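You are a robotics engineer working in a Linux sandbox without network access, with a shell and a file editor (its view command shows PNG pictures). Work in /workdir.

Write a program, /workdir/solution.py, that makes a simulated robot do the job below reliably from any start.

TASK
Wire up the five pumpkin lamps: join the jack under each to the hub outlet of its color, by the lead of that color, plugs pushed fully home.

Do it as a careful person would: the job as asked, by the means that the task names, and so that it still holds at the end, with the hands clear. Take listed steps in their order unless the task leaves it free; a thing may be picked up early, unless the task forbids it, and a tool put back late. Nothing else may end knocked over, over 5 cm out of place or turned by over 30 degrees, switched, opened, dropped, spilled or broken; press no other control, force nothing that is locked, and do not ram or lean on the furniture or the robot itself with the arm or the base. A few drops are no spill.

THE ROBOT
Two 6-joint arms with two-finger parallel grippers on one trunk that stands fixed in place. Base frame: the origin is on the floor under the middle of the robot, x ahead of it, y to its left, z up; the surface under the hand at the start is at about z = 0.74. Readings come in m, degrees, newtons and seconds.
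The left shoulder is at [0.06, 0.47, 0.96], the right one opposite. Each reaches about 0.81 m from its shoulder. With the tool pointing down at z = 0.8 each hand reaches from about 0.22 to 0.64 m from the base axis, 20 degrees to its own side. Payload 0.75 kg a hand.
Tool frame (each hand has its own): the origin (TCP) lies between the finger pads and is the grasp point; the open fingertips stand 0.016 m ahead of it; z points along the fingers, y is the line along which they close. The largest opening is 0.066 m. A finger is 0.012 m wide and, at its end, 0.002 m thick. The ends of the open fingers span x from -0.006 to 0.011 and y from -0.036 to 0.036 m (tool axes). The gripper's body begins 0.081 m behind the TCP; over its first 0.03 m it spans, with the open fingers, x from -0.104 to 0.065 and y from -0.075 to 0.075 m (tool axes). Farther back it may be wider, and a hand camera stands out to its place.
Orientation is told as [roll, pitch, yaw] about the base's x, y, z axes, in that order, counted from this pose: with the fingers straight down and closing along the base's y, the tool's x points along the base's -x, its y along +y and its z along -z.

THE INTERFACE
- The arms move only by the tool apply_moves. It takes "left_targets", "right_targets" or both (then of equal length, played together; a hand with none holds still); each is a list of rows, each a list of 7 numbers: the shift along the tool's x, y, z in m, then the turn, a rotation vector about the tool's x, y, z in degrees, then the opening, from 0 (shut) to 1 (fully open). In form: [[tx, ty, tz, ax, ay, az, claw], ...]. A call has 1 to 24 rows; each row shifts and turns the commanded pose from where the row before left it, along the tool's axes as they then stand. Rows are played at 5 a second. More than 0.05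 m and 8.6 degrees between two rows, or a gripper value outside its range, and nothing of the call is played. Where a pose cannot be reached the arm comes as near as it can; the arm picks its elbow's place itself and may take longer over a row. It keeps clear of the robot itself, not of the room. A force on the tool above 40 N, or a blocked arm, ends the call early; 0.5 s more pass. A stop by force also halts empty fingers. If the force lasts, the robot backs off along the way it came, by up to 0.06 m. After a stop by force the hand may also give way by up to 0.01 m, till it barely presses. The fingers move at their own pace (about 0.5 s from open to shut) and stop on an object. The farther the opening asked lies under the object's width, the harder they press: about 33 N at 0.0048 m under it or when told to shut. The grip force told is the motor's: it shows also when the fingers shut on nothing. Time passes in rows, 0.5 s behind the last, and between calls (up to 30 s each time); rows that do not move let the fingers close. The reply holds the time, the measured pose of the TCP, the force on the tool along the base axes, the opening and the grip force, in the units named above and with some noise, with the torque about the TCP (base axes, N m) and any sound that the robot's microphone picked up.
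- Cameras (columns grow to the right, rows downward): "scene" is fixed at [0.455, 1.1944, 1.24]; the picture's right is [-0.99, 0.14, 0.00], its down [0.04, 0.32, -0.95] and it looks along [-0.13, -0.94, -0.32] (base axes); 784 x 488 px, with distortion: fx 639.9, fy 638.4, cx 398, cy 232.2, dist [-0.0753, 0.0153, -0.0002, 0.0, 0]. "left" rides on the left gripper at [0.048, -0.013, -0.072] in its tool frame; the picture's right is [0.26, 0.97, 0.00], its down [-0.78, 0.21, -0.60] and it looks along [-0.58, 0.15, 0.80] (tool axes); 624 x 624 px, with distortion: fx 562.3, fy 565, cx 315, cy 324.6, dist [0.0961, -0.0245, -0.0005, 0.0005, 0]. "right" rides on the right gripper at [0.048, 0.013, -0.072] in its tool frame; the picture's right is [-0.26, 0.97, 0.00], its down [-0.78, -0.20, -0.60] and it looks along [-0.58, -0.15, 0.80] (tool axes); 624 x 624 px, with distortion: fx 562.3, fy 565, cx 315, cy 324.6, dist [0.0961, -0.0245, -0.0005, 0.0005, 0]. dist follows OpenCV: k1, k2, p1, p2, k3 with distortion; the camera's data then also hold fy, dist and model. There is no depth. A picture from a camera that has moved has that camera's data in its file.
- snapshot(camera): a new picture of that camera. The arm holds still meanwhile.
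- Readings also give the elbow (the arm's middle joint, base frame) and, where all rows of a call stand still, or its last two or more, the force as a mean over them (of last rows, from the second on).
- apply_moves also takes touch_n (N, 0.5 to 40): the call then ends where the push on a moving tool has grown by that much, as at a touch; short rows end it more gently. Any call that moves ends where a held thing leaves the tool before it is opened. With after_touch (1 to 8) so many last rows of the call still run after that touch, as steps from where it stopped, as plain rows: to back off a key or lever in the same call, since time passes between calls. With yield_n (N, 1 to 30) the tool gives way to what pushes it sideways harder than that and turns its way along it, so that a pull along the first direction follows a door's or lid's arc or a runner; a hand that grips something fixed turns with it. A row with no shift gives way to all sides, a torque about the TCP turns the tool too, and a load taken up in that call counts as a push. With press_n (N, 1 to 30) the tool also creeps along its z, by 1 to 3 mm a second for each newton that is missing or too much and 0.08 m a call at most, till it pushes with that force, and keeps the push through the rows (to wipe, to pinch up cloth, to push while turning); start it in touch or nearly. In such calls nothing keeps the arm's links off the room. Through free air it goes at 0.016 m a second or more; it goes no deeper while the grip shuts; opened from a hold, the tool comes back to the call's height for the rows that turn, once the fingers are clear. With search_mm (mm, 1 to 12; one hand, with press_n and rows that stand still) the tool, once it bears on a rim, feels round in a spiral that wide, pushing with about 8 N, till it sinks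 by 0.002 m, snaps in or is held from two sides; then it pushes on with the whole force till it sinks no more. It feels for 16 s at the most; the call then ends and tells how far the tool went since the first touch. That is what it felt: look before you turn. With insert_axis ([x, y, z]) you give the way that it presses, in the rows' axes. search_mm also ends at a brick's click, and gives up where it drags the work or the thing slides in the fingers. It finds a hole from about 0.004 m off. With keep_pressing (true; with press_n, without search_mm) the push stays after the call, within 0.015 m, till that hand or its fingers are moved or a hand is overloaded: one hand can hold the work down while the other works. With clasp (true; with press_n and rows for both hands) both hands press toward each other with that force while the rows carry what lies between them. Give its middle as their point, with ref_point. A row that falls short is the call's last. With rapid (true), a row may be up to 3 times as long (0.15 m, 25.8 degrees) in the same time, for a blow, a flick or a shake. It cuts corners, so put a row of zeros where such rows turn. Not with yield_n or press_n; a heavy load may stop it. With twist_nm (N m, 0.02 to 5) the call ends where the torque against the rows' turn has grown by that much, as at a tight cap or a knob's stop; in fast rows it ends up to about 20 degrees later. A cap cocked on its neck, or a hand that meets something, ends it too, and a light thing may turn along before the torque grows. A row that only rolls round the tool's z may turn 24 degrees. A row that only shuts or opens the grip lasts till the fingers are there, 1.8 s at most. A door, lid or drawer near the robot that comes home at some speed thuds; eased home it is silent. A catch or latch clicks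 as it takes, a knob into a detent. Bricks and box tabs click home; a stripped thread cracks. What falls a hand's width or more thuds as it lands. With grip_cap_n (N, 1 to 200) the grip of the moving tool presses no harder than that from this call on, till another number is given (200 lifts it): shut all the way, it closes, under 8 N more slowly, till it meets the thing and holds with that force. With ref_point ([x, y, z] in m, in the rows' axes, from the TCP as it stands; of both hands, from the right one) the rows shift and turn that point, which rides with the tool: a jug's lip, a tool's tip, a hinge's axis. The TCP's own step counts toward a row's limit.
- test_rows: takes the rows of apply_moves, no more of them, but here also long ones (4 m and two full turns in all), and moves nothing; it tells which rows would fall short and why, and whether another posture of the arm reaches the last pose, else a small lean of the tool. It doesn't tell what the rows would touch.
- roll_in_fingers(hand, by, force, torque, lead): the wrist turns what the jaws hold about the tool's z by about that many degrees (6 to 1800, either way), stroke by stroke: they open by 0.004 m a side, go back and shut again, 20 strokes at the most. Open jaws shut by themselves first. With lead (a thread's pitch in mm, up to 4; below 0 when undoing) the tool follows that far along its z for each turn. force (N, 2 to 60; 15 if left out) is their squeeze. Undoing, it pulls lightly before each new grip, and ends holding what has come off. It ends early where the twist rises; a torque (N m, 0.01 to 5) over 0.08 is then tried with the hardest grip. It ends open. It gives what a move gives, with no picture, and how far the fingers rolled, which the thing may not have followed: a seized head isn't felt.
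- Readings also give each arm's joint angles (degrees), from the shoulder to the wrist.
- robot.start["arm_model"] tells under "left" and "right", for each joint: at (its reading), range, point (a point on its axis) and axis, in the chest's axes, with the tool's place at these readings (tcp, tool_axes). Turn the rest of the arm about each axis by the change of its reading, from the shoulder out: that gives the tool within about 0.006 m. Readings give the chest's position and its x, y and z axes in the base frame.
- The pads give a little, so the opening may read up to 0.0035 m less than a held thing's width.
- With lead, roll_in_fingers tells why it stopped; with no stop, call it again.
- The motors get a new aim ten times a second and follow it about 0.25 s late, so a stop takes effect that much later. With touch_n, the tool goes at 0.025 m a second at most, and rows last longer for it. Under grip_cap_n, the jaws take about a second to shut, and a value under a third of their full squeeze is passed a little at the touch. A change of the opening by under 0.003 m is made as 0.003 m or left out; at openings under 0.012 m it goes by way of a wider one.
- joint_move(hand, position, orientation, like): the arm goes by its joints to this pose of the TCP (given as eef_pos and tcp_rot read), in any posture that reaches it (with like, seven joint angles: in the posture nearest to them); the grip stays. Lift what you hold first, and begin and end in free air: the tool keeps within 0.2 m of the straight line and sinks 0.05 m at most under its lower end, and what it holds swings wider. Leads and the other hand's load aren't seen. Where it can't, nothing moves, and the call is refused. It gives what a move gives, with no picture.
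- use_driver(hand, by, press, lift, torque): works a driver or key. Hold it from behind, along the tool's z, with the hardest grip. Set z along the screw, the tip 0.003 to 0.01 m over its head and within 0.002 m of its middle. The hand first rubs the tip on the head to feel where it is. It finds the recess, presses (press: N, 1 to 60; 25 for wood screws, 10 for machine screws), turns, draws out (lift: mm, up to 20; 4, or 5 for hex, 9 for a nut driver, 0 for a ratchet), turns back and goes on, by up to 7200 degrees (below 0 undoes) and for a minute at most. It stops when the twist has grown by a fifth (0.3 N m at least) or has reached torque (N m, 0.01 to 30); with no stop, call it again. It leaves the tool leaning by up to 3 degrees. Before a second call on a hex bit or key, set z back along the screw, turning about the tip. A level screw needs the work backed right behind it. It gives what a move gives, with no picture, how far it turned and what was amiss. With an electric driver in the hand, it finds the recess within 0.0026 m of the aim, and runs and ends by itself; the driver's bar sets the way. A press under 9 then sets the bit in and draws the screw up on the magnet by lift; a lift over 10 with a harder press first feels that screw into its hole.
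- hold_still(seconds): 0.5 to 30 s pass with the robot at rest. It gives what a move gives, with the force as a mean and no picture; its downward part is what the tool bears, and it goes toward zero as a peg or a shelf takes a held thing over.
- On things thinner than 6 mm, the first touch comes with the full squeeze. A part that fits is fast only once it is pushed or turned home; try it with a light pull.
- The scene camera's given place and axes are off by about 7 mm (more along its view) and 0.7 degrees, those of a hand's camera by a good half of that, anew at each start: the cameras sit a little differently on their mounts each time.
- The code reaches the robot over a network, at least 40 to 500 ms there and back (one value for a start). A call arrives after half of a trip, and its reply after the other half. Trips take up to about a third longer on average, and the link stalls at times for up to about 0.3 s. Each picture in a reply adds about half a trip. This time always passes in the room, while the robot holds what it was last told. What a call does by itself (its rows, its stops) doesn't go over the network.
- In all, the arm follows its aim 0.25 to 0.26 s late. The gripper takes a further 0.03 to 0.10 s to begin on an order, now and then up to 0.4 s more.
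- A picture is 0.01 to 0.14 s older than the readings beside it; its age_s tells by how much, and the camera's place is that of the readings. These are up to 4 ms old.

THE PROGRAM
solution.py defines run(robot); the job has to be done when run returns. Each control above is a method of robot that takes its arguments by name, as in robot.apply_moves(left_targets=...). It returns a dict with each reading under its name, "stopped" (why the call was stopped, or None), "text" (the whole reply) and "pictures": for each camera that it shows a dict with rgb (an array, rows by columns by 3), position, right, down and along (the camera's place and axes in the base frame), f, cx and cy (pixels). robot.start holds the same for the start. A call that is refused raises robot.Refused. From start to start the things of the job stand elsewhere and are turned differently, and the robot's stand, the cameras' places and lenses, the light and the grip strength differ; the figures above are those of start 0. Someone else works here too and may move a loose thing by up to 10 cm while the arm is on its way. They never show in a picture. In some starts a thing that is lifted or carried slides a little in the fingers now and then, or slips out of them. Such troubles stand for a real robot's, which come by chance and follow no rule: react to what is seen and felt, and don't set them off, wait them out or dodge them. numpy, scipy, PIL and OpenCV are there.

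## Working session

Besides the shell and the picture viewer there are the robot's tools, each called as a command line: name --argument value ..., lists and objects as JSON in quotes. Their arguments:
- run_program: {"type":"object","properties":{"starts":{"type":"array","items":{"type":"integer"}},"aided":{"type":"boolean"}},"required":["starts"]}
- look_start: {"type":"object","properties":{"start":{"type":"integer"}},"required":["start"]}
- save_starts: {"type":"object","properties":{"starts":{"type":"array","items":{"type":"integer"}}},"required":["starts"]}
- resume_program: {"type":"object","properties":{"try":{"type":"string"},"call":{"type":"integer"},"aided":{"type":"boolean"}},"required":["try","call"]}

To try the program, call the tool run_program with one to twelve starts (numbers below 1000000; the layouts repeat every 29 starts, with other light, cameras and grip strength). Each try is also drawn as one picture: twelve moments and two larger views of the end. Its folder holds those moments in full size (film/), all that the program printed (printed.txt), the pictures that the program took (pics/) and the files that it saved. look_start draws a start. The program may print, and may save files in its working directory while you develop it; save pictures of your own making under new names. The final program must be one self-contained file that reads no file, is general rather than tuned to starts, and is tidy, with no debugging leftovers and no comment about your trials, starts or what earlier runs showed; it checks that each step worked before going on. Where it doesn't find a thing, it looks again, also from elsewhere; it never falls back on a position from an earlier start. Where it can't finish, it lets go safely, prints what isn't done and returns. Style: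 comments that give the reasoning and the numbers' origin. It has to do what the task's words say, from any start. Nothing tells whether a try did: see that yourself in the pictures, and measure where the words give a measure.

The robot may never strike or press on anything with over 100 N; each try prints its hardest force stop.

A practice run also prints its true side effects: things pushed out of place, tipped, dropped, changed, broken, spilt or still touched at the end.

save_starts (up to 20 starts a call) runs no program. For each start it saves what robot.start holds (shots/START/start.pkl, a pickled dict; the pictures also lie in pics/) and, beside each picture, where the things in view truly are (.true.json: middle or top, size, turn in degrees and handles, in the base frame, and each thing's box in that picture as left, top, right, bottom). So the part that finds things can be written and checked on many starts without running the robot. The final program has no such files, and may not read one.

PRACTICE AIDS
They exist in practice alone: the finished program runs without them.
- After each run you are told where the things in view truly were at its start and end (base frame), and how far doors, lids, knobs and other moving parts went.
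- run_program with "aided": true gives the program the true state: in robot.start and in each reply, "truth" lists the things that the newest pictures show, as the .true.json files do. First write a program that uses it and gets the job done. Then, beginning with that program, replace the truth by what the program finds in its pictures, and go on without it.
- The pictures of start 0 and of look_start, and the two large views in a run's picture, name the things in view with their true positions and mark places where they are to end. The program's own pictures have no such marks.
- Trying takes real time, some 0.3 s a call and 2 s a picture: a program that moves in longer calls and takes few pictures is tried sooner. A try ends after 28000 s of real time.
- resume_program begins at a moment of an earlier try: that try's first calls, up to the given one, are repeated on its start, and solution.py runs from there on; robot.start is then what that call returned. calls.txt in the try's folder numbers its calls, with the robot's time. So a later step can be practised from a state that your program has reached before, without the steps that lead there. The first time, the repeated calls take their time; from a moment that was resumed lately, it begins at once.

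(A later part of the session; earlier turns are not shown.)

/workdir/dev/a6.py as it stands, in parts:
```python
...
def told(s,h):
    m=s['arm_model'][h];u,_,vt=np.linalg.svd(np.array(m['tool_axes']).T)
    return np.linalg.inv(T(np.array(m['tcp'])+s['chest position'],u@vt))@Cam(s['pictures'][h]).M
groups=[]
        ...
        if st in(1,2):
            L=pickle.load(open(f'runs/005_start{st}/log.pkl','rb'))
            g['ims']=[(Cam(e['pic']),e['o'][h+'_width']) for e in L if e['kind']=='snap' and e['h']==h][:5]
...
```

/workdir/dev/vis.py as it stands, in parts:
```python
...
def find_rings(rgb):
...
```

View /workdir/viz/g.png

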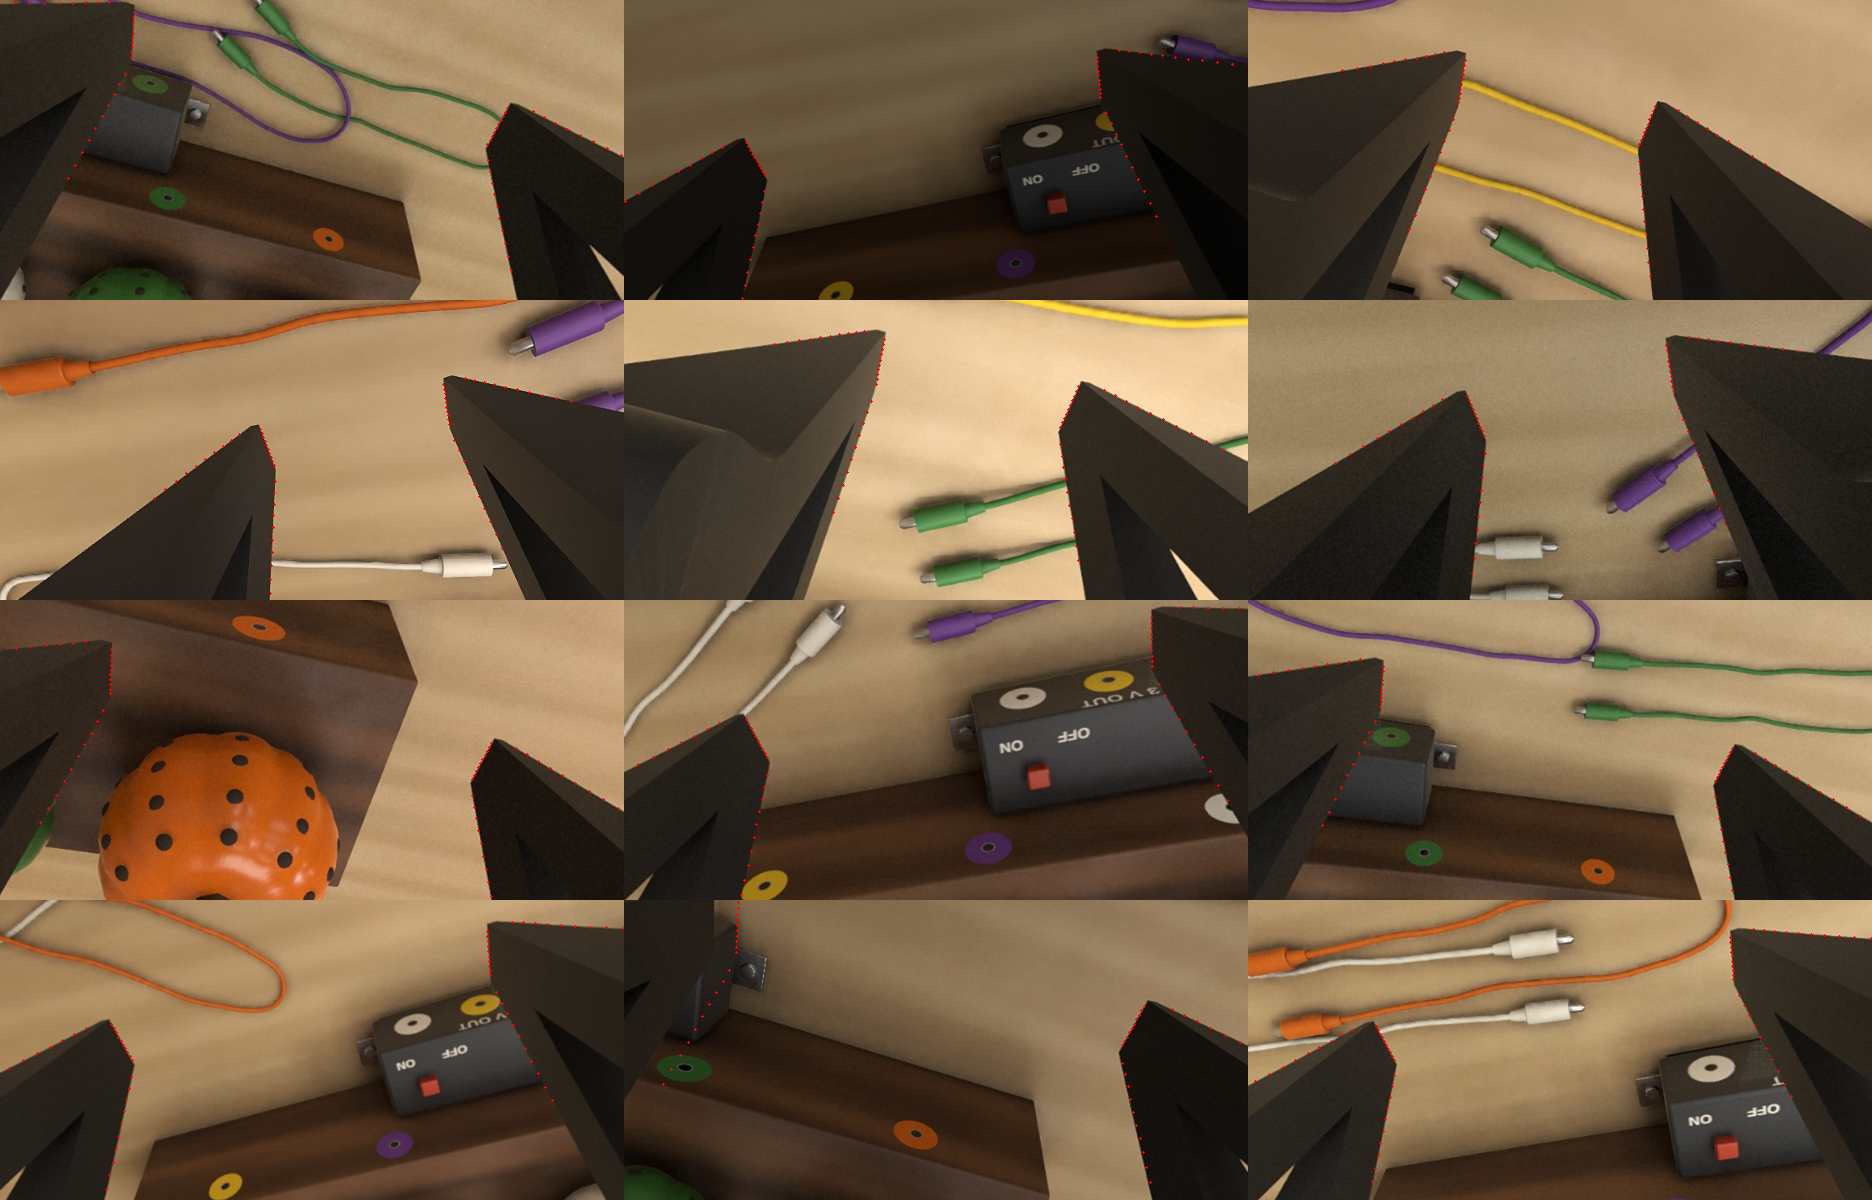

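```bash
cd /workdir; python3 - <<'E'
import cv2,numpy as np
a=cv2.imread('runs/004_start1/pics/019_right.png')[80:190,300:510]
b=cv2.imread('runs/004_start1/pics/021_right.png')[70:180,380:590]
c=cv2.imread('runs/005_start1/pics/009_right.png')[105:215,414:624]
d=cv2.imread('runs/004_start1/pics/009_right.png')[125:235,0:210]
z=lambda x:cv2.resize(x,None,fx=4,fy=4,interpolation=cv2.INTER_CUBIC)
cv2.imwrite('viz/g.png',np.vstack([np.hstack([z(a),z(b)]),np.hstack([z(c),z(d)])]))
E
```

```text
(no output)
```

View /workdir/viz/g.png

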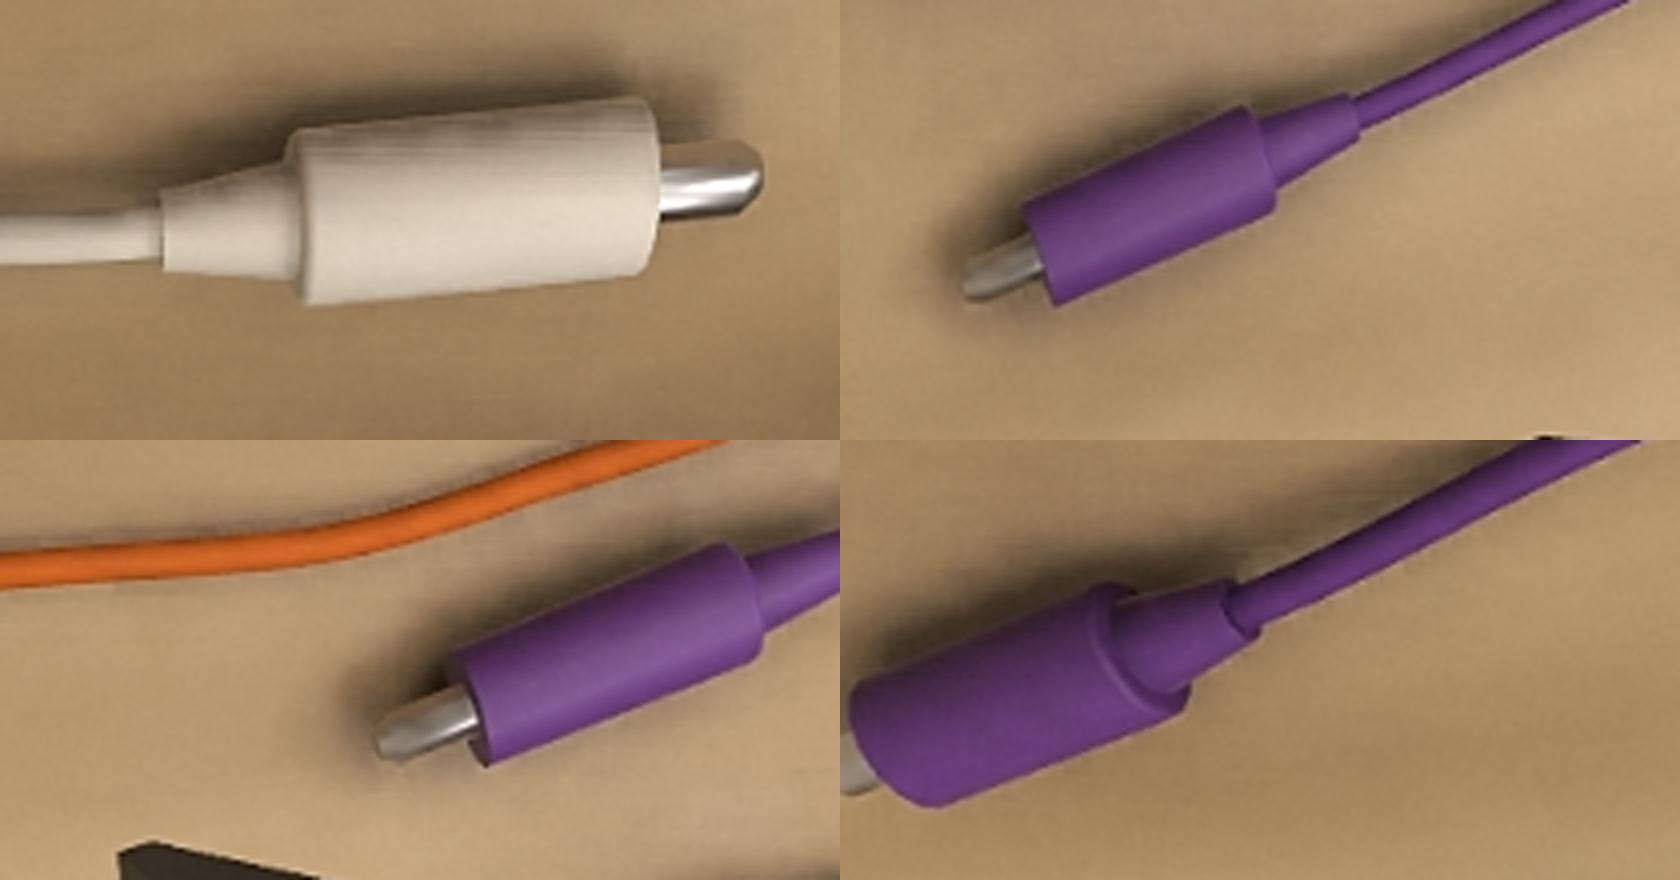

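```bash
cd /workdir; cat > dev/a7.py <<'E'
import sys; sys.path.insert(0,'dev')
from kin import *; from vis import *; import pickle,json,collections
np.set_printoptions(precision=2,suppress=True,linewidth=200)
D=collections.defaultdict(list);orders=collections.Counter()
for st in range(29):
    s=pickle.load(open(f'shots/{st}/start.pkl','rb'))
    for h in('left','right'):
        rgb=cv2.GaussianBlur(s['pictures'][h]['rgb'].astype(np.float32),(0,0),1.5)
        t=json.load(open(f'shots/{st}/pics/000_{h}.true.json'))['things']
        tab=np.median(rgb[:110,150:470].reshape(-1,3),0)
        f=lambda c:np.array([np.log(c[0]/c[1]),np.log(c[2]/c[1]),np.log(c[1])])
        D['table'].append(f(tab+3))
        for x in t:
            if 'plug' in x['name'] and 'box' in x:
                l,tp,r,b=x['box']
                if min(l,tp)<0 or max(r,b)>623: continue
                c=rgb[(tp+b)//2,(l+r)//2]
                if c.max()<0.3*tab.max():continue
                D[x['name'].split()[0]].append(f(c+3)-f(tab+3))
        for r in find_rings(s['pictures'][h]['rgb']): D['ring '+r['name']].append(f(r['col']+3)-f(tab+3))
for k,v in sorted(D.items()):
    v=np.array(v);print(k,len(v),*np.percentile(v,[0,10,50,90,100],axis=0).T)
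E
python3 dev/a7.py
```

```text
green 46 [-0.69 -0.62 -0.6  -0.57 -0.55] [-0.3  -0.26 -0.22 -0.18 -0.17] [-0.34 -0.3  -0.19 -0.12 -0.08]
orange 5 [0.51 0.51 0.52 0.53 0.54] [-0.78 -0.78 -0.7  -0.66 -0.64] [-0.65 -0.58 -0.46 -0.37 -0.34]
purple 42 [-0.06  0.19  0.25  0.32  0.35] [0.15 0.83 0.88 0.95 0.99] [-1.07 -0.85 -0.69 -0.48 -0.2 ]
ring green 47 [-0.79 -0.74 -0.71 -0.45 -0.29] [-0.55 -0.53 -0.49 -0.39 -0.1 ] [-0.74 -0.66 -0.61 -0.55 -0.43]
ring orange 37 [0.46 0.54 0.59 0.6  0.61] [-1.19 -1.14 -1.06 -0.71 -0.47] [-0.77 -0.75 -0.69 -0.6  -0.42]
ring purple 32 [0.23 0.28 0.41 0.43 0.5 ] [0.59 0.72 1.01 1.04 1.12] [-1.38 -1.28 -1.19 -1.   -0.69]
ring white 34 [-0.12 -0.11 -0.08 -0.07 -0.07] [0.13 0.15 0.16 0.19 0.21] [-0.1  -0.04  0.05  0.16  0.2 ]
ring yellow 41 [0.05 0.06 0.08 0.09 0.1 ] [-1.57 -1.39 -1.3  -1.03 -0.77] [-0.25 -0.15 -0.1  -0.01  0.07]
table 58 [0.12 0.15 0.18 0.21 0.24] [-0.36 -0.34 -0.31 -0.28 -0.26] [4.5  4.83 4.99 5.09 5.23]
white 47 [-0.15 -0.13 -0.12 -0.11 -0.11] [0.18 0.19 0.21 0.22 0.24] [0.16 0.26 0.31 0.4  0.45]
yellow 6 [0.02 0.02 0.02 0.02 0.03] [-0.75 -0.73 -0.72 -0.72 -0.71] [0.17 0.17 0.2  0.24 0.24]
```

```bash
cd /workdir; mkdir -p src; cat > src/10_base.py <<'E'
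import numpy as np
import cv2
from scipy.ndimage import map_coordinates

HANDS = ("left", "right")
SIDE = {"left": 1, "right": -1}
EX, EY, EZ = np.eye(3)
rad = np.radians

TABLE_Z = 0.74
RING_R = 0.013
# Ring middles in the frame of the fixture (origin: the hub's middle outlet, x into the holes):
# five outlets at a pitch of 48 mm, and five jacks at 130 mm, 59 mm behind and 54 mm above them.
SLOTS = np.array([[0, 0.048 * i, 0] for i in range(-2, 3)]
                 + [[0.0594, 0.130 * i, 0.0543] for i in range(-2, 3)])
OUTLET_Z = TABLE_Z + 0.032


# ---------------------------------------------------------------- geometry

def unit(v):
    return v / np.linalg.norm(v, axis=-1, keepdims=True)


def turn(v):
    """Rotation matrix of a rotation vector."""
    return cv2.Rodrigues(np.asarray(v, float))[0]


def turn_of(R):
    """Rotation vector of a rotation matrix."""
    v = np.array([R[2, 1] - R[1, 2], R[0, 2] - R[2, 0], R[1, 0] - R[0, 1]]) / 2
    s, c = np.linalg.norm(v), (np.trace(R) - 1) / 2
    if s < 1e-4:
        return v if c > 0 else cv2.Rodrigues(R)[0].ravel()
    return v / s * np.arctan2(s, c)


def rot_x(a):
    c, s = np.cos(a), np.sin(a)
    return np.array([[1, 0, 0], [0, c, -s], [0, s, c]])


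def rot_y(a):
    c, s = np.cos(a), np.sin(a)
    return np.array([[c, 0, s], [0, 1, 0], [-s, 0, c]])


def rot_z(a):
    c, s = np.cos(a), np.sin(a)
    return np.array([[c, -s, 0], [s, c, 0], [0, 0, 1]])


def pose(p, R=np.eye(3)):
    M = np.eye(4)
    M[:3, :3], M[:3, 3] = R, p
    return M


def inverse(M):
    return pose(-M[:3, 3] @ M[:3, :3], M[:3, :3].T)


def apply(M, points):
    return np.asarray(points) @ M[:3, :3].T + M[:3, 3]


def shifted(M, d):
    return pose(M[:3, 3] + d, M[:3, :3])


def nearest_rotation(A):
    u, _, vt = np.linalg.svd(A)
    return u @ vt


def angle_between(a, b):
    return np.arctan2(np.linalg.norm(np.cross(a, b)), a @ b)


DOWN = np.diag([-1.0, 1.0, -1.0])  # the tool's axes at roll = pitch = yaw = 0


def hand_axes(yaw, tilt, lean=0.0):
    """Tool axes facing along yaw, the wrist tilted back by tilt and leaned to the right by lean."""
    return rot_z(yaw) @ rot_x(lean) @ rot_y(-tilt) @ DOWN


def solve(residual, x, step, rounds):
    """Gauss-Newton with Cauchy weights; residual(x) gives (errors, width of the weight for each)."""
    x = np.array(x, float)
    for _ in range(rounds):
        e, width = residual(x)
        J = np.stack([residual(x + d)[0] - e for d in np.eye(len(x)) * step], 1) / step
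        w = 1 / (1 + (e / width) ** 2)
        x -= np.linalg.solve(J.T @ (J * w[:, None]) + 1e-6 * np.eye(len(x)), J.T @ (e * w))
    return x


class Chain:
    """Closed-form kinematics of one arm (waist, shoulder, elbow, spherical wrist), from its arm_model."""

    def __init__(self, start, hand):
        model = start["arm_model"][hand]
        chest = np.array(start["chest position"])
        point = np.array(model["point"]) + chest
        self.tool_at_start = pose(np.array(model["tcp"]) + chest, nearest_rotation(np.array(model["tool_axes"]).T))
        self.sign = np.sign(model["axis"][0][2])
        self.shoulder = point[1]
        at = rad(model["at"])
        self.upper = (rot_z(self.sign * at[0]) @ rot_y(at[1])).T @ (point[3] - point[1]) * [1, 0, 1]
        self.fore = np.linalg.norm(point[5] - point[3])
        self.hand = np.linalg.norm(self.tool_at_start[:3, 3] - point[5])
        self.range = rad(model["range"])[[0, 1, 3, 4, 5, 6]]  # the model's third joint is a dummy

    def forward(self, q):
        R = rot_z(self.sign * q[0]) @ rot_y(q[1])
        p = self.shoulder + R @ self.upper
        R = R @ rot_y(q[2])
        p = p + R[:, 2] * self.fore
        R = R @ rot_z(self.sign * q[3]) @ rot_y(q[4]) @ rot_z(self.sign * q[5])
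        return pose(p + R[:, 2] * self.hand, R)

    def backward(self, M):
        """Joint angles with the elbow up and the wrist bent down, or None out of reach."""
        w = M[:3, 3] - M[:3, 2] * self.hand - self.shoulder
        a, kink = np.linalg.norm(self.upper), np.arctan2(self.upper[0], self.upper[2])
        c = (w @ w - a * a - self.fore ** 2) / (2 * a * self.fore)
        if abs(c) > 1:
            return None
        bend = np.arccos(c)
        waist = np.arctan2(w[1], w[0])
        lift = np.arctan2(np.hypot(w[0], w[1]), w[2]) - np.arctan2(self.fore * np.sin(bend), a + self.fore * c)
        W = (rot_z(waist) @ rot_y(lift + bend)).T @ M[:3, :3]
        return np.array([self.sign * waist, lift - kink, bend + kink, self.sign * np.arctan2(W[1, 2], W[0, 2]),
                         np.arccos(np.clip(W[2, 2], -1, 1)), self.sign * np.arctan2(W[2, 1], -W[2, 0])])


# ---------------------------------------------------------------- pictures

class Picture:
    """A camera's picture with its lens model; `told` is the camera's pose by the readings."""

    def __init__(self, data):
        self.rgb = np.ascontiguousarray(data["rgb"], np.float32)
        self.K = np.array([[data["f"], 0, data["cx"]], [0, data.get("fy", data["f"]), data["cy"]], [0, 0, 1.0]])
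        self.dist = np.array(data.get("dist", np.zeros(5)), float)
        self.told = pose(data["position"], nearest_rotation(np.array([data["right"], data["down"], data["along"]]).T))

    def project(self, points, camera):
        c = (np.asarray(points) - camera[:3, 3]) @ camera[:3, :3]
        z = np.maximum(c[..., 2], 1e-3)
        x, y = c[..., 0] / z, c[..., 1] / z
        r = np.minimum(x * x + y * y, 1.5)  # the lens polynomial folds back far outside the picture
        k1, k2, p1, p2, k3 = self.dist
        g = 1 + r * (k1 + r * (k2 + r * k3))
        u, v = x * g + 2 * p1 * x * y + p2 * (r + 2 * x * x), y * g + p1 * (r + 2 * y * y) + 2 * p2 * x * y
        return np.stack([self.K[0, 0] * u + self.K[0, 2], self.K[1, 1] * v + self.K[1, 2]], -1)

    def rays(self, pixels):
        """Camera-frame rays with z = 1."""
        n = cv2.undistortPoints(np.asarray(pixels, float).reshape(-1, 1, 2), self.K, self.dist)[:, 0]
        return np.c_[n, np.ones(len(n))]

    def inside(self, pixels, margin=2):
        h, w = self.rgb.shape[:2]
        u, v = pixels[..., 0], pixels[..., 1]
        return (u >= margin) & (v >= margin) & (u < w - 1 - margin) & (v < h - 1 - margin)


def sample(image, pixels):
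    at = [pixels[..., 1], pixels[..., 0]]
    if image.ndim == 2:
        return map_coordinates(image, at, order=1, mode="nearest")
    return np.stack([sample(image[..., k], pixels) for k in range(image.shape[2])], -1)


def strongest_fall(profiles, steps):
    """Place (to a fraction of a step) and steepness of the sharpest drop in each row."""
    slope = cv2.GaussianBlur(-np.gradient(profiles, axis=1).astype(np.float32), (9, 1), 1.6)
    i, k = np.arange(len(slope)), np.clip(slope.argmax(1), 1, len(steps) - 2)
    a, b, c = slope[i, k - 1], slope[i, k], slope[i, k + 1]
    part = np.clip((a - c) / np.minimum(2 * (a - 2 * b + c), -1e-6), -1, 1)
    return steps[k] + part * (steps[1] - steps[0]), b


AROUND = np.linspace(0, 2 * np.pi, 48, endpoint=False)
RING = RING_R * np.stack([0 * AROUND, np.cos(AROUND), np.sin(AROUND)], 1)


def ellipse_points(ellipse, t, scale=1.0):
    (cx, cy), (a, b), tilt = ellipse
    x, y, c, s = a / 2 * np.cos(t) * scale, b / 2 * np.sin(t) * scale, np.cos(rad(tilt)), np.sin(rad(tilt))
    return np.stack([cx + x * c - y * s, cy + x * s + y * c], -1)


def ellipse_misfit(ellipse, points):
    centre, (a, b), tilt = ellipse
    x, y = ((points - centre) @ rot_z(rad(tilt))[:2, :2]).T
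    return np.abs(1 - 1 / np.maximum(np.hypot(2 * x / a, 2 * y / b), 1e-6)) * np.hypot(x, y)


def middle_and_size(outline):
    """Centroid and equal-area radius of closed outlines, shape (..., n, 2)."""
    x, y = outline[..., 0], outline[..., 1]
    x1, y1 = np.roll(x, -1, -1), np.roll(y, -1, -1)
    cross = x * y1 - x1 * y
    area = cross.sum(-1) / 2
    return np.stack([((x + x1) * cross).sum(-1) / 6 / area, ((y + y1) * cross).sum(-1) / 6 / area,
                     np.sqrt(np.abs(area) / np.pi)], -1)


def colour_name(rgb):
    """By hue and saturation; the bounds lie midway between the five paints."""
    hue, saturation, _ = cv2.cvtColor(np.float32([[rgb]]) / 255, cv2.COLOR_RGB2HSV)[0, 0]
    if saturation < 0.33:
        return "white"
    return "orange" if hue < 35 or hue > 345 else "yellow" if hue < 70 else "green" if hue < 180 else "purple"


def find_rings(pic):
    """Whole rings: evenly coloured ellipses with a dark hole. Gives (colour, middle and size on the plane z = 1)."""
    smooth = cv2.GaussianBlur(pic.rgb, (0, 0), 0.9)
    found, middles = [], []
    for channel in range(3):
        for level in 22 * 1.23 ** np.arange(10):
            mask = (smooth[..., channel] > level).astype(np.uint8)
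            outlines, tree = cv2.findContours(mask, cv2.RETR_CCOMP, cv2.CHAIN_APPROX_NONE)
            for i, outline in enumerate(outlines):
                if not 40 < len(outline) < 900 or tree[0, i, 3] >= 0 or tree[0, i, 2] < 0:
                    continue
                e = cv2.fitEllipse(outline)
                if min(e[1]) < 10 or ellipse_misfit(e, outline[:, 0]).mean() > 0.6:
                    continue
                if any(np.hypot(*np.subtract(e[0], m)) < 6 for m in middles):
                    continue
                paint = sample(smooth, ellipse_points(e, AROUND[:, None], np.array([0.5, 0.65, 0.8]))).reshape(-1, 3)
                colour = np.median(paint, 0)
                hole = sample(smooth, ellipse_points(e, AROUND, 0.08)).max(-1).min()
                if hole > 0.75 * colour.max() or np.percentile(np.abs(paint - colour).max(1), 85) > 0.2 * colour.max() + 4:
                    continue
                # The edge lies where the colour is half way between the paint and its ground.
                rim = ellipse_points(e, AROUND)
                out = unit(np.roll(rim, -1, 0) - np.roll(rim, 1, 0))[:, ::-1] * [1, -1]
                steps = np.linspace(-3.5, 3.5, 15)
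                across = sample(pic.rgb, rim[:, None] + out[:, None] * steps[:, None])
                ground = across[:, -2:].mean(1, keepdims=True)
                gap = across[:, :2].mean(1, keepdims=True) - ground
                share = np.clip(((across - ground) * gap).sum(-1) / ((gap ** 2).sum(-1) + 1e-6), -0.2, 1.2)
                rim = rim + out * (steps[0] + (share[:, 1:] + share[:, :-1]).sum(1) * 0.25)[:, None]
                e = cv2.fitEllipse(rim.astype(np.float32))
                if pic.inside(rim, 3).all() and np.percentile(ellipse_misfit(e, rim), 90) < 0.6:
                    middles.append(e[0])
                    found.append((colour_name(colour), middle_and_size(pic.rays(ellipse_points(e, AROUND))[:, :2])))
    return found


# Three straight edges of a finger's outline as its hand's camera sees it (back, tip, front), in the
# tool frame, y counted outward from half the opening. Triangulated from pictures at several openings.
FINGER_EDGES = 1e-3 * np.array([[[13.5, 13.25, -10], [8.3, 1.98, 16]],
                                [[8.3, -0.08, 16], [-1.5, -0.14, 16]],
                                [[-1.5, -0.14, 16], [-10.8, 2.44, -10]]])


def finger_outline(pic, mount, width):
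    """Pixels along both fingers' edges, and the normals that point off the fingers."""
    share = np.linspace(0.1, 0.9, 10)[:, None]
    points, normals = [], []
    for side in (-1, 1):
        for a, b in (FINGER_EDGES + [0, width / 2, 0]) * [1, side, 1]:
            p = pic.project(a + share * (b - a), mount)
            points.append(p)
            normals.append(np.tile(unit(p[-1] - p[0])[::-1] * [-side, side], (len(p), 1)))
    return np.vstack(points), np.vstack(normals)


def remounted(mount, change):
    return pose(mount[:3, 3] + change[:3], mount[:3, :3] @ turn(change[3:]))


MOUNT_SPREAD = np.array([0.004] * 3 + [0.005] * 3)  # about half of 7 mm and 0.7 degrees, as specified


def find_finger_edges(pic, mount, width):
    """The dark fingers against the table tell how the camera really sits. Gives edge points and normals."""
    grey = pic.rgb.mean(-1)
    points, normals = finger_outline(pic, mount, width)

    def contrast(change):
        p = finger_outline(pic, remounted(mount, change), width)[0]
        return (sample(grey, p + 7 * normals) - sample(grey, p - 7 * normals)).sum()

    grid = np.arange(-0.014, 0.0141, 0.002)
    change = max((np.r_[mount[:3, :3] @ [a, b, c], 0, 0, 0] for a in grid for b in grid for c in grid[1::4]), key=contrast)
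    for reach in (14, 9, 5, 3):
        points, normals = finger_outline(pic, remounted(mount, change), width)
        steps = np.arange(-reach, reach + 0.1, 0.5)
        offset, steep = strongest_fall(-sample(grey, points[:, None] + normals[:, None] * steps[:, None]), steps)
        edges, good = points + normals * offset[:, None], (steep > 3) & pic.inside(points, 5)

        def residual(x):
            e = ((finger_outline(pic, remounted(mount, x), width)[0] - edges) * normals).sum(1)[good]
            return np.r_[e, x / MOUNT_SPREAD], np.r_[np.full(len(e), reach / 5), np.full(6, 1e3)]

        change = solve(residual, change, 1e-6, 3)
    good[good] = np.abs(residual(change)[0][:-6]) < 1
    return (edges, normals * good[:, None]) if good.mean() > 0.7 else None


class Calibration:
    """What lies between an arm's readings and the room: joint offsets, a shift of its base, the camera's seat."""

    # Expected sizes: the readings are told to be off by some millimetres and 2 to 6 degrees, mostly at the wrist.
    SPREAD = np.r_[rad([1, 0.5, 0.5, 3, 1.5, 3]), 0.005, 0.005, 0.002, MOUNT_SPREAD]

    def __init__(self, start, hand):
        self.chain = Chain(start, hand)
        self.told_mount = inverse(self.chain.tool_at_start) @ Picture(start["pictures"][hand]).told
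        self.x = np.zeros(15)
        self.finger_views = []
        self.ring_views = []

    def mount(self, x=None):
        return remounted(self.told_mount, (self.x if x is None else x)[9:])

    def tool(self, q, x=None):
        x = self.x if x is None else x
        return shifted(self.chain.forward(q + x[:6]), x[6:9])

    def camera(self, q, x=None):
        return self.tool(q, x) @ self.mount(x)

    def joints(self, M):
        """The readings at which the tool truly has the pose M."""
        q = self.chain.backward(shifted(M, -self.x[6:9]))
        return None if q is None else q - self.x[:6]

    def joints_of(self, pic):
        return self.chain.backward(pic.told @ inverse(self.told_mount))

    def errors(self, x, fixture):
        """Misfit of everything this arm's camera has seen, in units of about a pixel."""
        e = [np.zeros(0)]
        for pic, width, edges, normals in self.finger_views:
            e.append(((finger_outline(pic, self.mount(x), width)[0] - edges) * normals).sum(1))
        for q, slots, seen in self.ring_views:
            c = apply(inverse(self.camera(q, x)) @ fixture, SLOTS[slots, None] + RING)
            # Sizes are measured five times finer than the arm repeats its place.
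            e.append(((middle_and_size(c[..., :2] / c[..., 2:]) - seen) * 560 * [1, 1, 5]).ravel())
        return np.concatenate(e)


def fixture_pose(f):
    return pose([f[0], f[1], OUTLET_Z], rot_z(f[2]))


def adjust(calibrations, fixture, widths):
    """Fit both arms and the fixture's place (x, y, yaw) to all views together."""
    def residual(x):
        e = np.concatenate([c.errors(x[15 * i:15 * i + 15], fixture_pose(x[30:])) for i, c in enumerate(calibrations)])
        prior = np.r_[x[:30] / np.tile(Calibration.SPREAD, 2), (x[30:] - fixture) / [0.1, 0.1, 0.1]]
        return np.r_[e, prior], np.r_[np.full(len(e), width), np.full(33, 1e3)]

    x = np.r_[calibrations[0].x, calibrations[1].x, fixture]
    for width in widths:
        x = solve(residual, x, 1e-6, 1)
    calibrations[0].x, calibrations[1].x = x[:15], x[15:30]
    return x[30:]
E
cat > dev/load.py <<'E'
import glob
for _f in sorted(glob.glob('/workdir/src/*.py')): exec(compile(open(_f).read(),_f,'exec'))
import pickle,json,time
np.set_printoptions(precision=3,suppress=True,linewidth=200)
E
cat > dev/b1.py <<'E'
exec(open('/workdir/dev/load.py').read())
HUB=['white','yellow','purple','orange','green'];RIS=['yellow','purple','white','green','orange']
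for st,yc in((1,0.05),(2,0.0)):
    s=pickle.load(open(f'shots/{st}/start.pkl','rb'));L=pickle.load(open(f'runs/005_start{st}/log.pkl','rb'))
    cal={h:Calibration(s,h) for h in HANDS};n={h:0 for h in HANDS};pics=[]
    t=time.time()
    for e in L:
        if e['kind']!='snap':continue
        h=e['h'];c=cal[h];pic=Picture(e['pic']);q=c.joints_of(pic);n[h]+=1;pics.append((h,q,e['pic']))
        if n[h] in(2,4):
            r=find_finger_edges(pic,c.mount(),e['o'][h+'_width'])
            if r is None: print('no fingers')
            else: c.finger_views.append((pic,e['o'][h+'_width'],*r))
        R=find_rings(pic);sl=[]
        for name,m in R:
            a=[HUB.index(name),5+RIS.index(name)];P=apply(inverse(c.camera(q))@fixture_pose([0.49,yc,0]),SLOTS[a])
            sl.append(a[np.argmin(np.linalg.norm(P[:,:2]/P[:,2:]-m[:2],axis=1))])
        if R:c.ring_views.append((q,sl,np.array([m for _,m in R])))
    print(time.time()-t);t=time.time()
    f=adjust([cal[h] for h in HANDS],np.array([0.49,yc,0]),[100,30,10,3,2,2])
    print(time.time()-t,f*1e3)
    for h in HANDS:
        c=cal[h];e=c.errors(c.x,fixture_pose(f))[60*len(c.finger_views):].reshape(-1,3)
        print(h,np.degrees(c.x[:6]),c.x[6:12]*1e3,np.degrees(c.x[12:]),np.median(np.abs(e),0),np.median(e,0),np.abs(e).max(0),c.chain.upper,c.chain.fore,c.chain.hand)
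    pickle.dump((f,[(h,cal[h].camera(q),p) for h,q,p in pics]+[(h,cal[h].camera(cal[h].joints_of(Picture(s['pictures'][h]))),s['pictures'][h]) for h in HANDS],{h:cal[h].x for h in HANDS}),open(f'dev/cal{st}.pkl','wb'))
E
python3 dev/b1.py
```

```text
5.379534006118774
1.3240611553192139 [492.712  46.237  -6.206]
left [-0.825 -0.291 -0.22   3.255 -0.598 -0.572] [ 0.402  1.591 -1.088  0.544  2.379  1.815] [-0.383 -0.034 -0.069] [0.297 0.288 0.471] [ 0.026  0.064 -0.454] [1.106 1.171 2.327] [ 0.06 -0.    0.3 ] 0.29998843311034507 0.19973464897207993
right [-0.545 -0.349  0.103  0.598  0.076 -3.144] [-0.409 -1.579 -0.5    5.356 -7.853 -0.441] [0.122 0.289 0.387] [0.143 0.267 0.369] [ 0.01   0.081 -0.265] [1.063 1.022 1.702] [0.06 0.   0.3 ] 0.30001274972907405 0.19973790326325144
3.9386322498321533
1.2576813697814941 [488.092   0.689   4.936]
left [ 0.213 -0.199  0.4   -1.825  1.422  1.689] [ 2.585 -2.559  1.074 -6.822 -4.18   2.53 ] [-0.109  0.066  0.384] [0.28  0.287 0.476] [ 0.033  0.019 -0.425] [1.425 1.234 2.227] [ 0.06 -0.    0.3 ] 0.300041830417027 0.1997547245999453
right [ 1.898 -0.2   -0.282 -5.184 -0.094 -2.239] [-2.58   2.556 -2.18  -3.104 -1.842  4.658] [-0.312 -0.313  0.113] [0.288 0.234 0.541] [ 0.055  0.074 -0.215] [ 44.843 142.396  24.124] [0.06 0.   0.3 ] 0.2999934332614632 0.19975439920061835
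```

```bash
cd /workdir; cat > dev/b2.py <<'E'
exec(open('/workdir/dev/load.py').read())
f,V,_=pickle.load(open('dev/cal1.pkl','rb'));F=fixture_pose(f)
def box(lo,hi):
    E=[]
    for ax in range(3):
        for a in(0,1):
            for b in(0,1):
                p=np.array(lo,float);o=[i for i in range(3) if i!=ax];p[o[0]]=(lo,hi)[a][o[0]];p[o[1]]=(lo,hi)[b][o[1]];q=p.copy();q[ax]=hi[ax];E.append(np.linspace(p,q,20))
    return E
E=box([0,-0.125,-0.032],[0.045,0.125,0.027])+box([0.0594,-0.34,-0.032],[0.19,0.34,0.085])
t=np.linspace(0,6.3,30)
for i in range(5):
    c=np.array([0.125,0.13*(i-2),0.13]);E+=[c+np.stack([0.06*np.cos(t),0.06*np.sin(t),0*t],1),c+np.stack([0.06*np.cos(t),0*t,0.045*np.sin(t)],1)]
ims=[]
for k in (8,12,20,41,47,-2):
    h,M,p=V[k];pic=Picture(p);im=p['rgb'].copy()
    for e in E: cv2.polylines(im,[np.round(pic.project(apply(F,e),M)*8).astype(np.int32)],False,(0,255,255),1,cv2.LINE_AA,3)
    ims.append(im)
cv2.imwrite('viz/g.png',np.vstack([np.hstack(ims[:3]),np.hstack(ims[3:])])[:,:,::-1])
E
python3 dev/b2.py
```

```text
(no output)
```

View /workdir/viz/g.png

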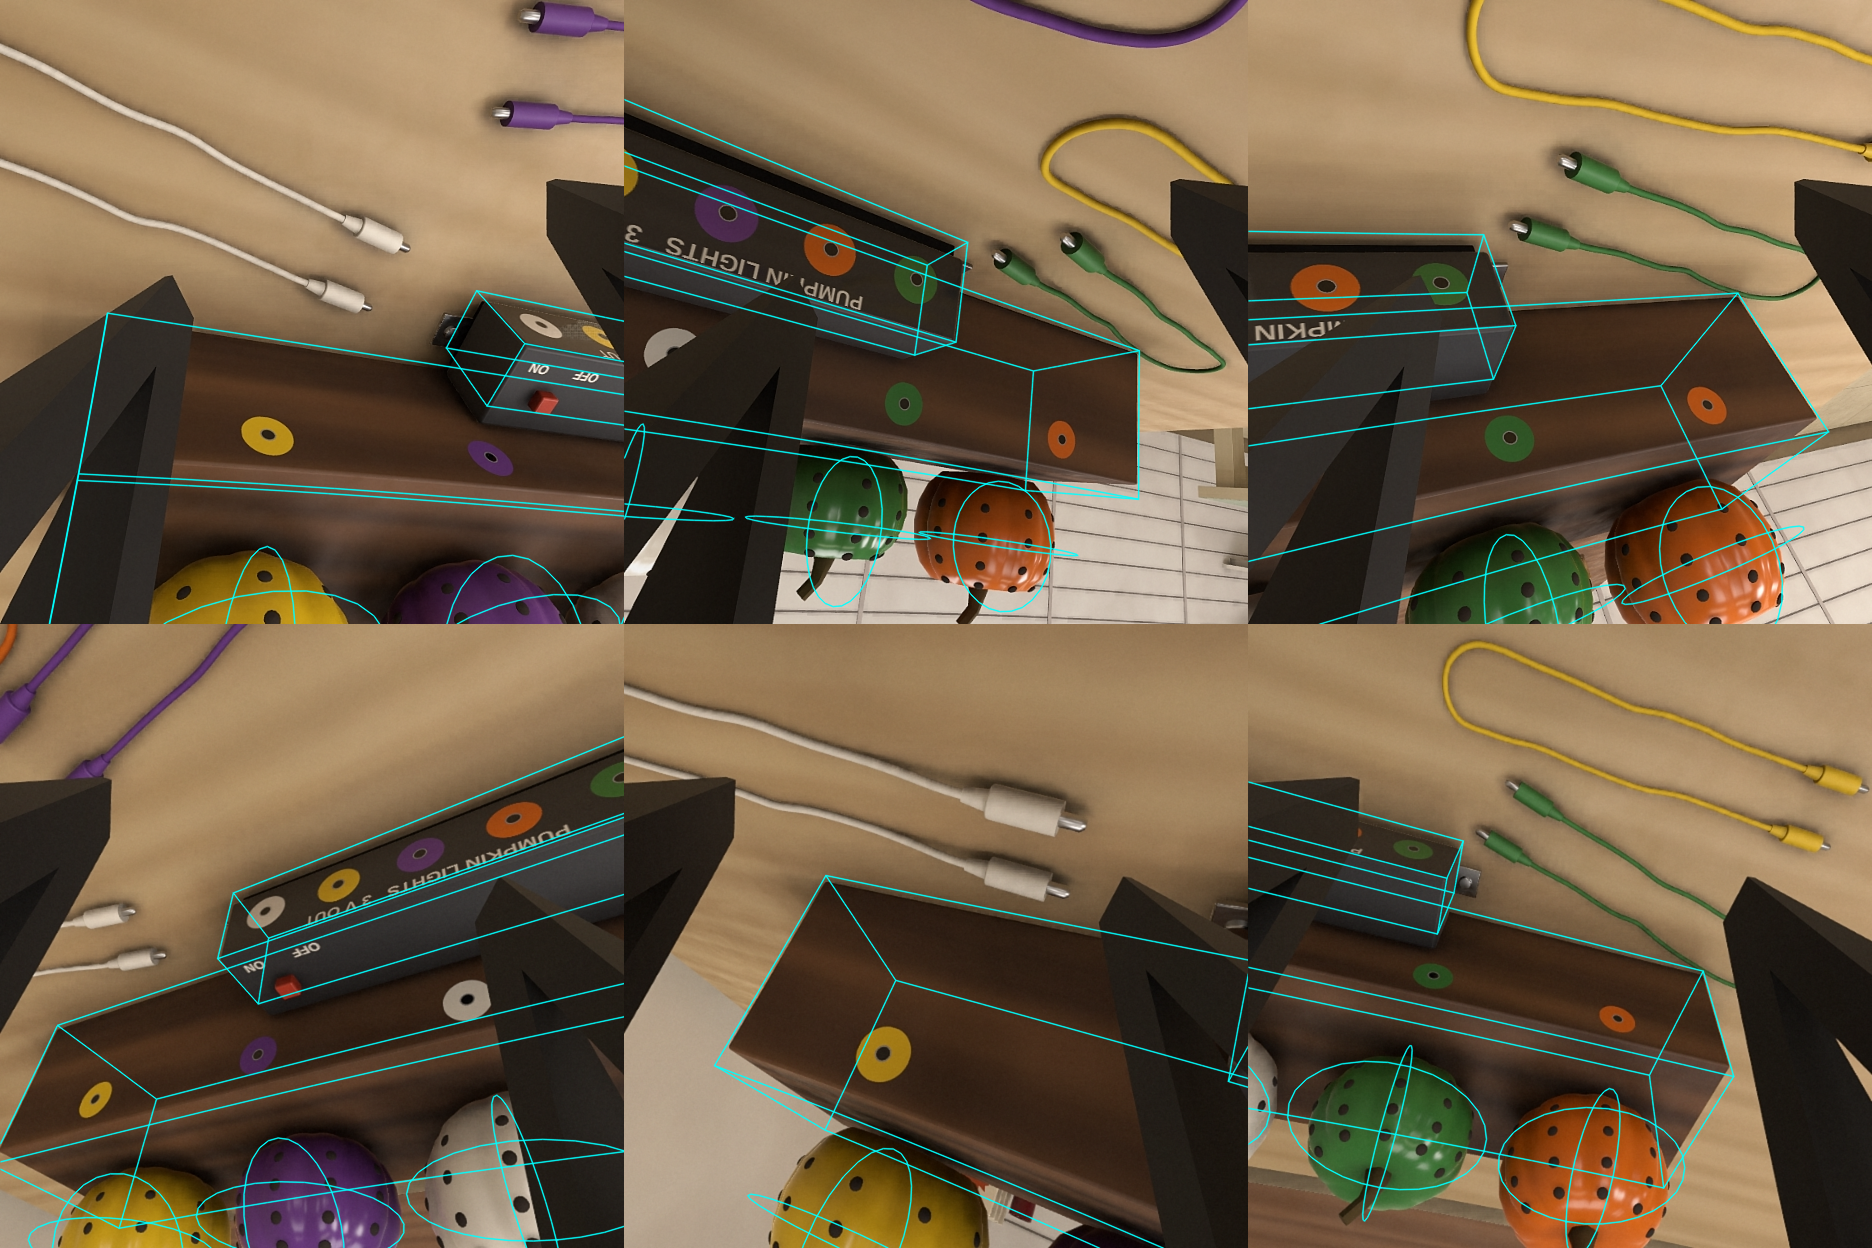

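```bash
cd /workdir; sed -i 's/OUTLET_Z = TABLE_Z + 0.032/OUTLET_Z = TABLE_Z + 0.030/' src/10_base.py; python3 dev/b1.py >/dev/null; cat > src/20_plug.py <<'E'


# ---------------------------------------------------------------- plugs in pictures

COLOURS = ("white", "yellow", "purple", "orange", "green")
# A plug along its axis, counted from the barrel's front face, measured in calibrated pictures.
PIN_L, PIN_R = 0.009, 0.00275
BARREL_L, BARREL_R = 0.026, 0.0062
TAIL_L, TAIL_R = 0.037, (0.0042, 0.0028)
CORD_R = 0.0018
LYING_Z = TABLE_Z + BARREL_R


def tints(rgb):
    """log R/G, log B/G and log G: the first two don't change in a shadow."""
    log = np.log(rgb + 3)
    return np.stack([log[..., 0] - log[..., 1], log[..., 2] - log[..., 1], log[..., 1]], -1)


def table_tint(pic, before=None):
    """The bare wood's tint, against which the paints are judged whatever the light and the camera's cast."""
    t = tints(cv2.resize(pic.rgb, None, fx=1 / 6, fy=1 / 6, interpolation=cv2.INTER_AREA)).reshape(-1, 3)
    usual, slack = ([0.18, -0.31], 0.15) if before is None else (before[:2], 0.08)
    t = t[(np.abs(t[:, :2] - usual) < slack).all(1)]
    if len(t):
        t = t[t[:, 2] > np.percentile(t[:, 2], 90) - 0.6]
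    return np.median(t, 0) if len(t) > 800 or (before is None and len(t)) else before


def paint_masks(pic, table):
    """For each colour, how much each pixel looks like it (0 to 1). Relative to the wood, the paints' tints are
    green (-0.6, -0.2), orange (0.5, -0.7), yellow (0, -0.75), purple (0.3, 0.9) and white (-0.12, 0.21)."""
    red, blue, light = np.moveaxis(tints(cv2.GaussianBlur(pic.rgb, (0, 0), 1.0)) - np.float32(table), -1, 0)

    def over(x, level, soft):
        return np.clip((x - level) / soft + 0.5, 0, 1)

    return {
        "green": over(-red, 0.32, 0.25) * over(-blue, -0.15, 0.1) * over(light, -1.9, 0.4),
        "orange": over(red, 0.3, 0.16) * over(-blue, 0.35, 0.25) * over(light, -1.6, 0.4),
        "yellow": over(-blue, 0.42, 0.3) * over(-np.abs(red - 0.02), -0.22, 0.1) * over(light, -1.1, 0.4),
        "purple": over(blue, 0.5, 0.3) * over(red, 0.05, 0.1) * over(light, -2.2, 0.4),
        "white": (over(blue - 0.6 * red, 0.14, 0.12) * over(-blue, -0.45, 0.1) * over(-np.abs(red + 0.1), -0.16, 0.08)
                  * over(light, -0.65, 0.3)),
    }


def direction(yaw, pitch=0.0):
    return np.array([np.cos(yaw) * np.cos(pitch), np.sin(yaw) * np.cos(pitch), np.sin(pitch)])


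def plug_frame(face, axis, eye):
    """x along the plug, z toward the eye."""
    side = unit(np.cross(eye - face, axis))
    return pose(face, np.stack([axis, side, np.cross(axis, side)], 1))


def plug_outline(eye, with_tail=True):
    """Points on the painted body's silhouette in the plug's frame, and the silhouette's direction there."""
    def ring(s, r, a):
        return np.stack([s + 0 * a, r * np.sin(a), r * np.cos(a)], 1)

    graze = np.arccos(min(BARREL_R / max(eye[2], 1e-6), 1))
    points, along = [], []
    for a in (-graze, graze):
        s = np.linspace(-BARREL_L + 0.002, -0.001, 12)
        points.append(ring(s, BARREL_R, a + 0 * s))
        along.append(np.tile(-np.sign(a) * EX, (12, 1)))
        if with_tail:
            s = np.linspace(-BARREL_L - 0.001, -TAIL_L + 0.001, 6)
            points.append(ring(s, np.interp(s, [-TAIL_L, -BARREL_L], TAIL_R[::-1]), a + 0 * s))
            along.append(np.tile(-np.sign(a) * EX, (6, 1)))
    # An end that faces away shows its upper rim against the ground, one that faces the eye its lower rim.
    ends = [(0, BARREL_R, 1, 12), (-BARREL_L + 0.0004, BARREL_R - 0.0003, -1, 12), (-TAIL_L, TAIL_R[1], -1, 8)]
    for s, r, out, n in ends[:2 + with_tail]:
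        away = (eye[0] - s) * out < 0
        a = np.linspace(-1.25, 1.25, n) + (0 if away else np.pi)
        points.append(ring(s, r, a))
        along.append(np.stack([0 * a, np.cos(a), -np.sin(a)], 1) * out * (1 if away else -1))
    points, along = np.vstack(points), np.vstack(along)
    # Drop the points that the plug's other parts hide or back.
    ray = unit(points - eye)
    near = points[:, None] + ray[:, None] * np.linspace(-0.02, 0.02, 81)[:, None]
    body = np.interp(near[..., 0], [-0.06, -TAIL_L, -TAIL_L + 1e-4, -BARREL_L, -BARREL_L + 1e-4, -1e-4, 0],
                     [CORD_R + 0.001, CORD_R + 0.001, TAIL_R[1], TAIL_R[0], BARREL_R, BARREL_R, 0])
    free = (np.hypot(near[..., 1], near[..., 2]) > body - 0.0005).all(1)
    return points[free], along[free]


def fit_plug(pic, camera, mask, place, x, spread, reaches, hidden=None):
    """Move the model, place(x) -> (face, axis), onto the edges of the mask; x is kept near 0 by its spread.
    Gives x and the share of the silhouette that was found."""
    x = np.array(x, float)
    for reach in reaches:
        frame = plug_frame(*place(x), camera[:3, 3])
        points, along = plug_outline(apply(inverse(frame), camera[:3, 3]))
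        pixels = pic.project(apply(frame, points), camera)
        normals = unit(pic.project(apply(frame, points + 1e-4 * along), camera) - pixels)[:, ::-1] * [-1, 1]
        steps = np.arange(-reach, reach + 0.1, 0.5 if reach < 8 else 1.0)
        line = pixels[:, None] + normals[:, None] * steps[:, None]
        offset, steep = strongest_fall(sample(mask, line), steps)
        edges = pixels + normals * offset[:, None]
        good = (steep > 0.03) & pic.inside(edges)
        if reach <= 3:
            # The mask tells which edge is the plug's; the picture itself tells its place more finely.
            fine = np.arange(-2.5, 2.6, 0.5)
            rgb = sample(pic.rgb, edges[:, None] + normals[:, None] * fine[:, None])
            gap = unit(rgb[:, :2].mean(1) - rgb[:, -2:].mean(1) + 1e-3)
            edges += normals * strongest_fall((rgb * gap[:, None]).sum(-1), fine)[0][:, None]
        open_view = pic.inside(pixels)
        if hidden is not None:
            open_view &= sample(hidden, pixels) < 0.5
        good &= open_view

        def residual(y):
            e = ((pic.project(apply(plug_frame(*place(y), camera[:3, 3]), points), camera) - edges) * normals).sum(1)[good]
            return np.r_[e, y / spread], np.r_[np.full(len(e), max(reach / 4, 0.7)), np.full(len(y), 3.0)]

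        x = solve(residual, x, 1e-6, 3)
    hit = np.abs(residual(x)[0][:-len(x)]) < 1.3
    return x, hit.sum() / max(open_view.sum(), 0.6 * len(points))
E
cat > dev/b3.py <<'E'
exec(open('/workdir/dev/load.py').read())
f,V,_=pickle.load(open('dev/cal1.pkl','rb'));f2,V2,_=pickle.load(open('dev/cal2.pkl','rb'))
s0=pickle.load(open('shots/0/start.pkl','rb'));s5=pickle.load(open('shots/5/start.pkl','rb'))
C=dict(white=(255,255,255),yellow=(255,255,0),purple=(160,0,255),orange=(255,120,0),green=(0,200,0))
ims=[]
for p in (V[2][2],V[47][2],V2[2][2],V2[-2][2],s0['pictures']['right'],s5['pictures']['right']):
    pic=Picture(p);m=paint_masks(pic,table_tint(pic))
    ims.append(np.clip(sum(m[c][...,None]*np.array(C[c]) for c in C)+p['rgb']*0.15,0,255).astype(np.uint8))
cv2.imwrite('viz/g.png',np.vstack([np.hstack(ims[:3]),np.hstack(ims[3:])])[:,:,::-1])
E
python3 dev/b3.py
```

```text
(no output)
```

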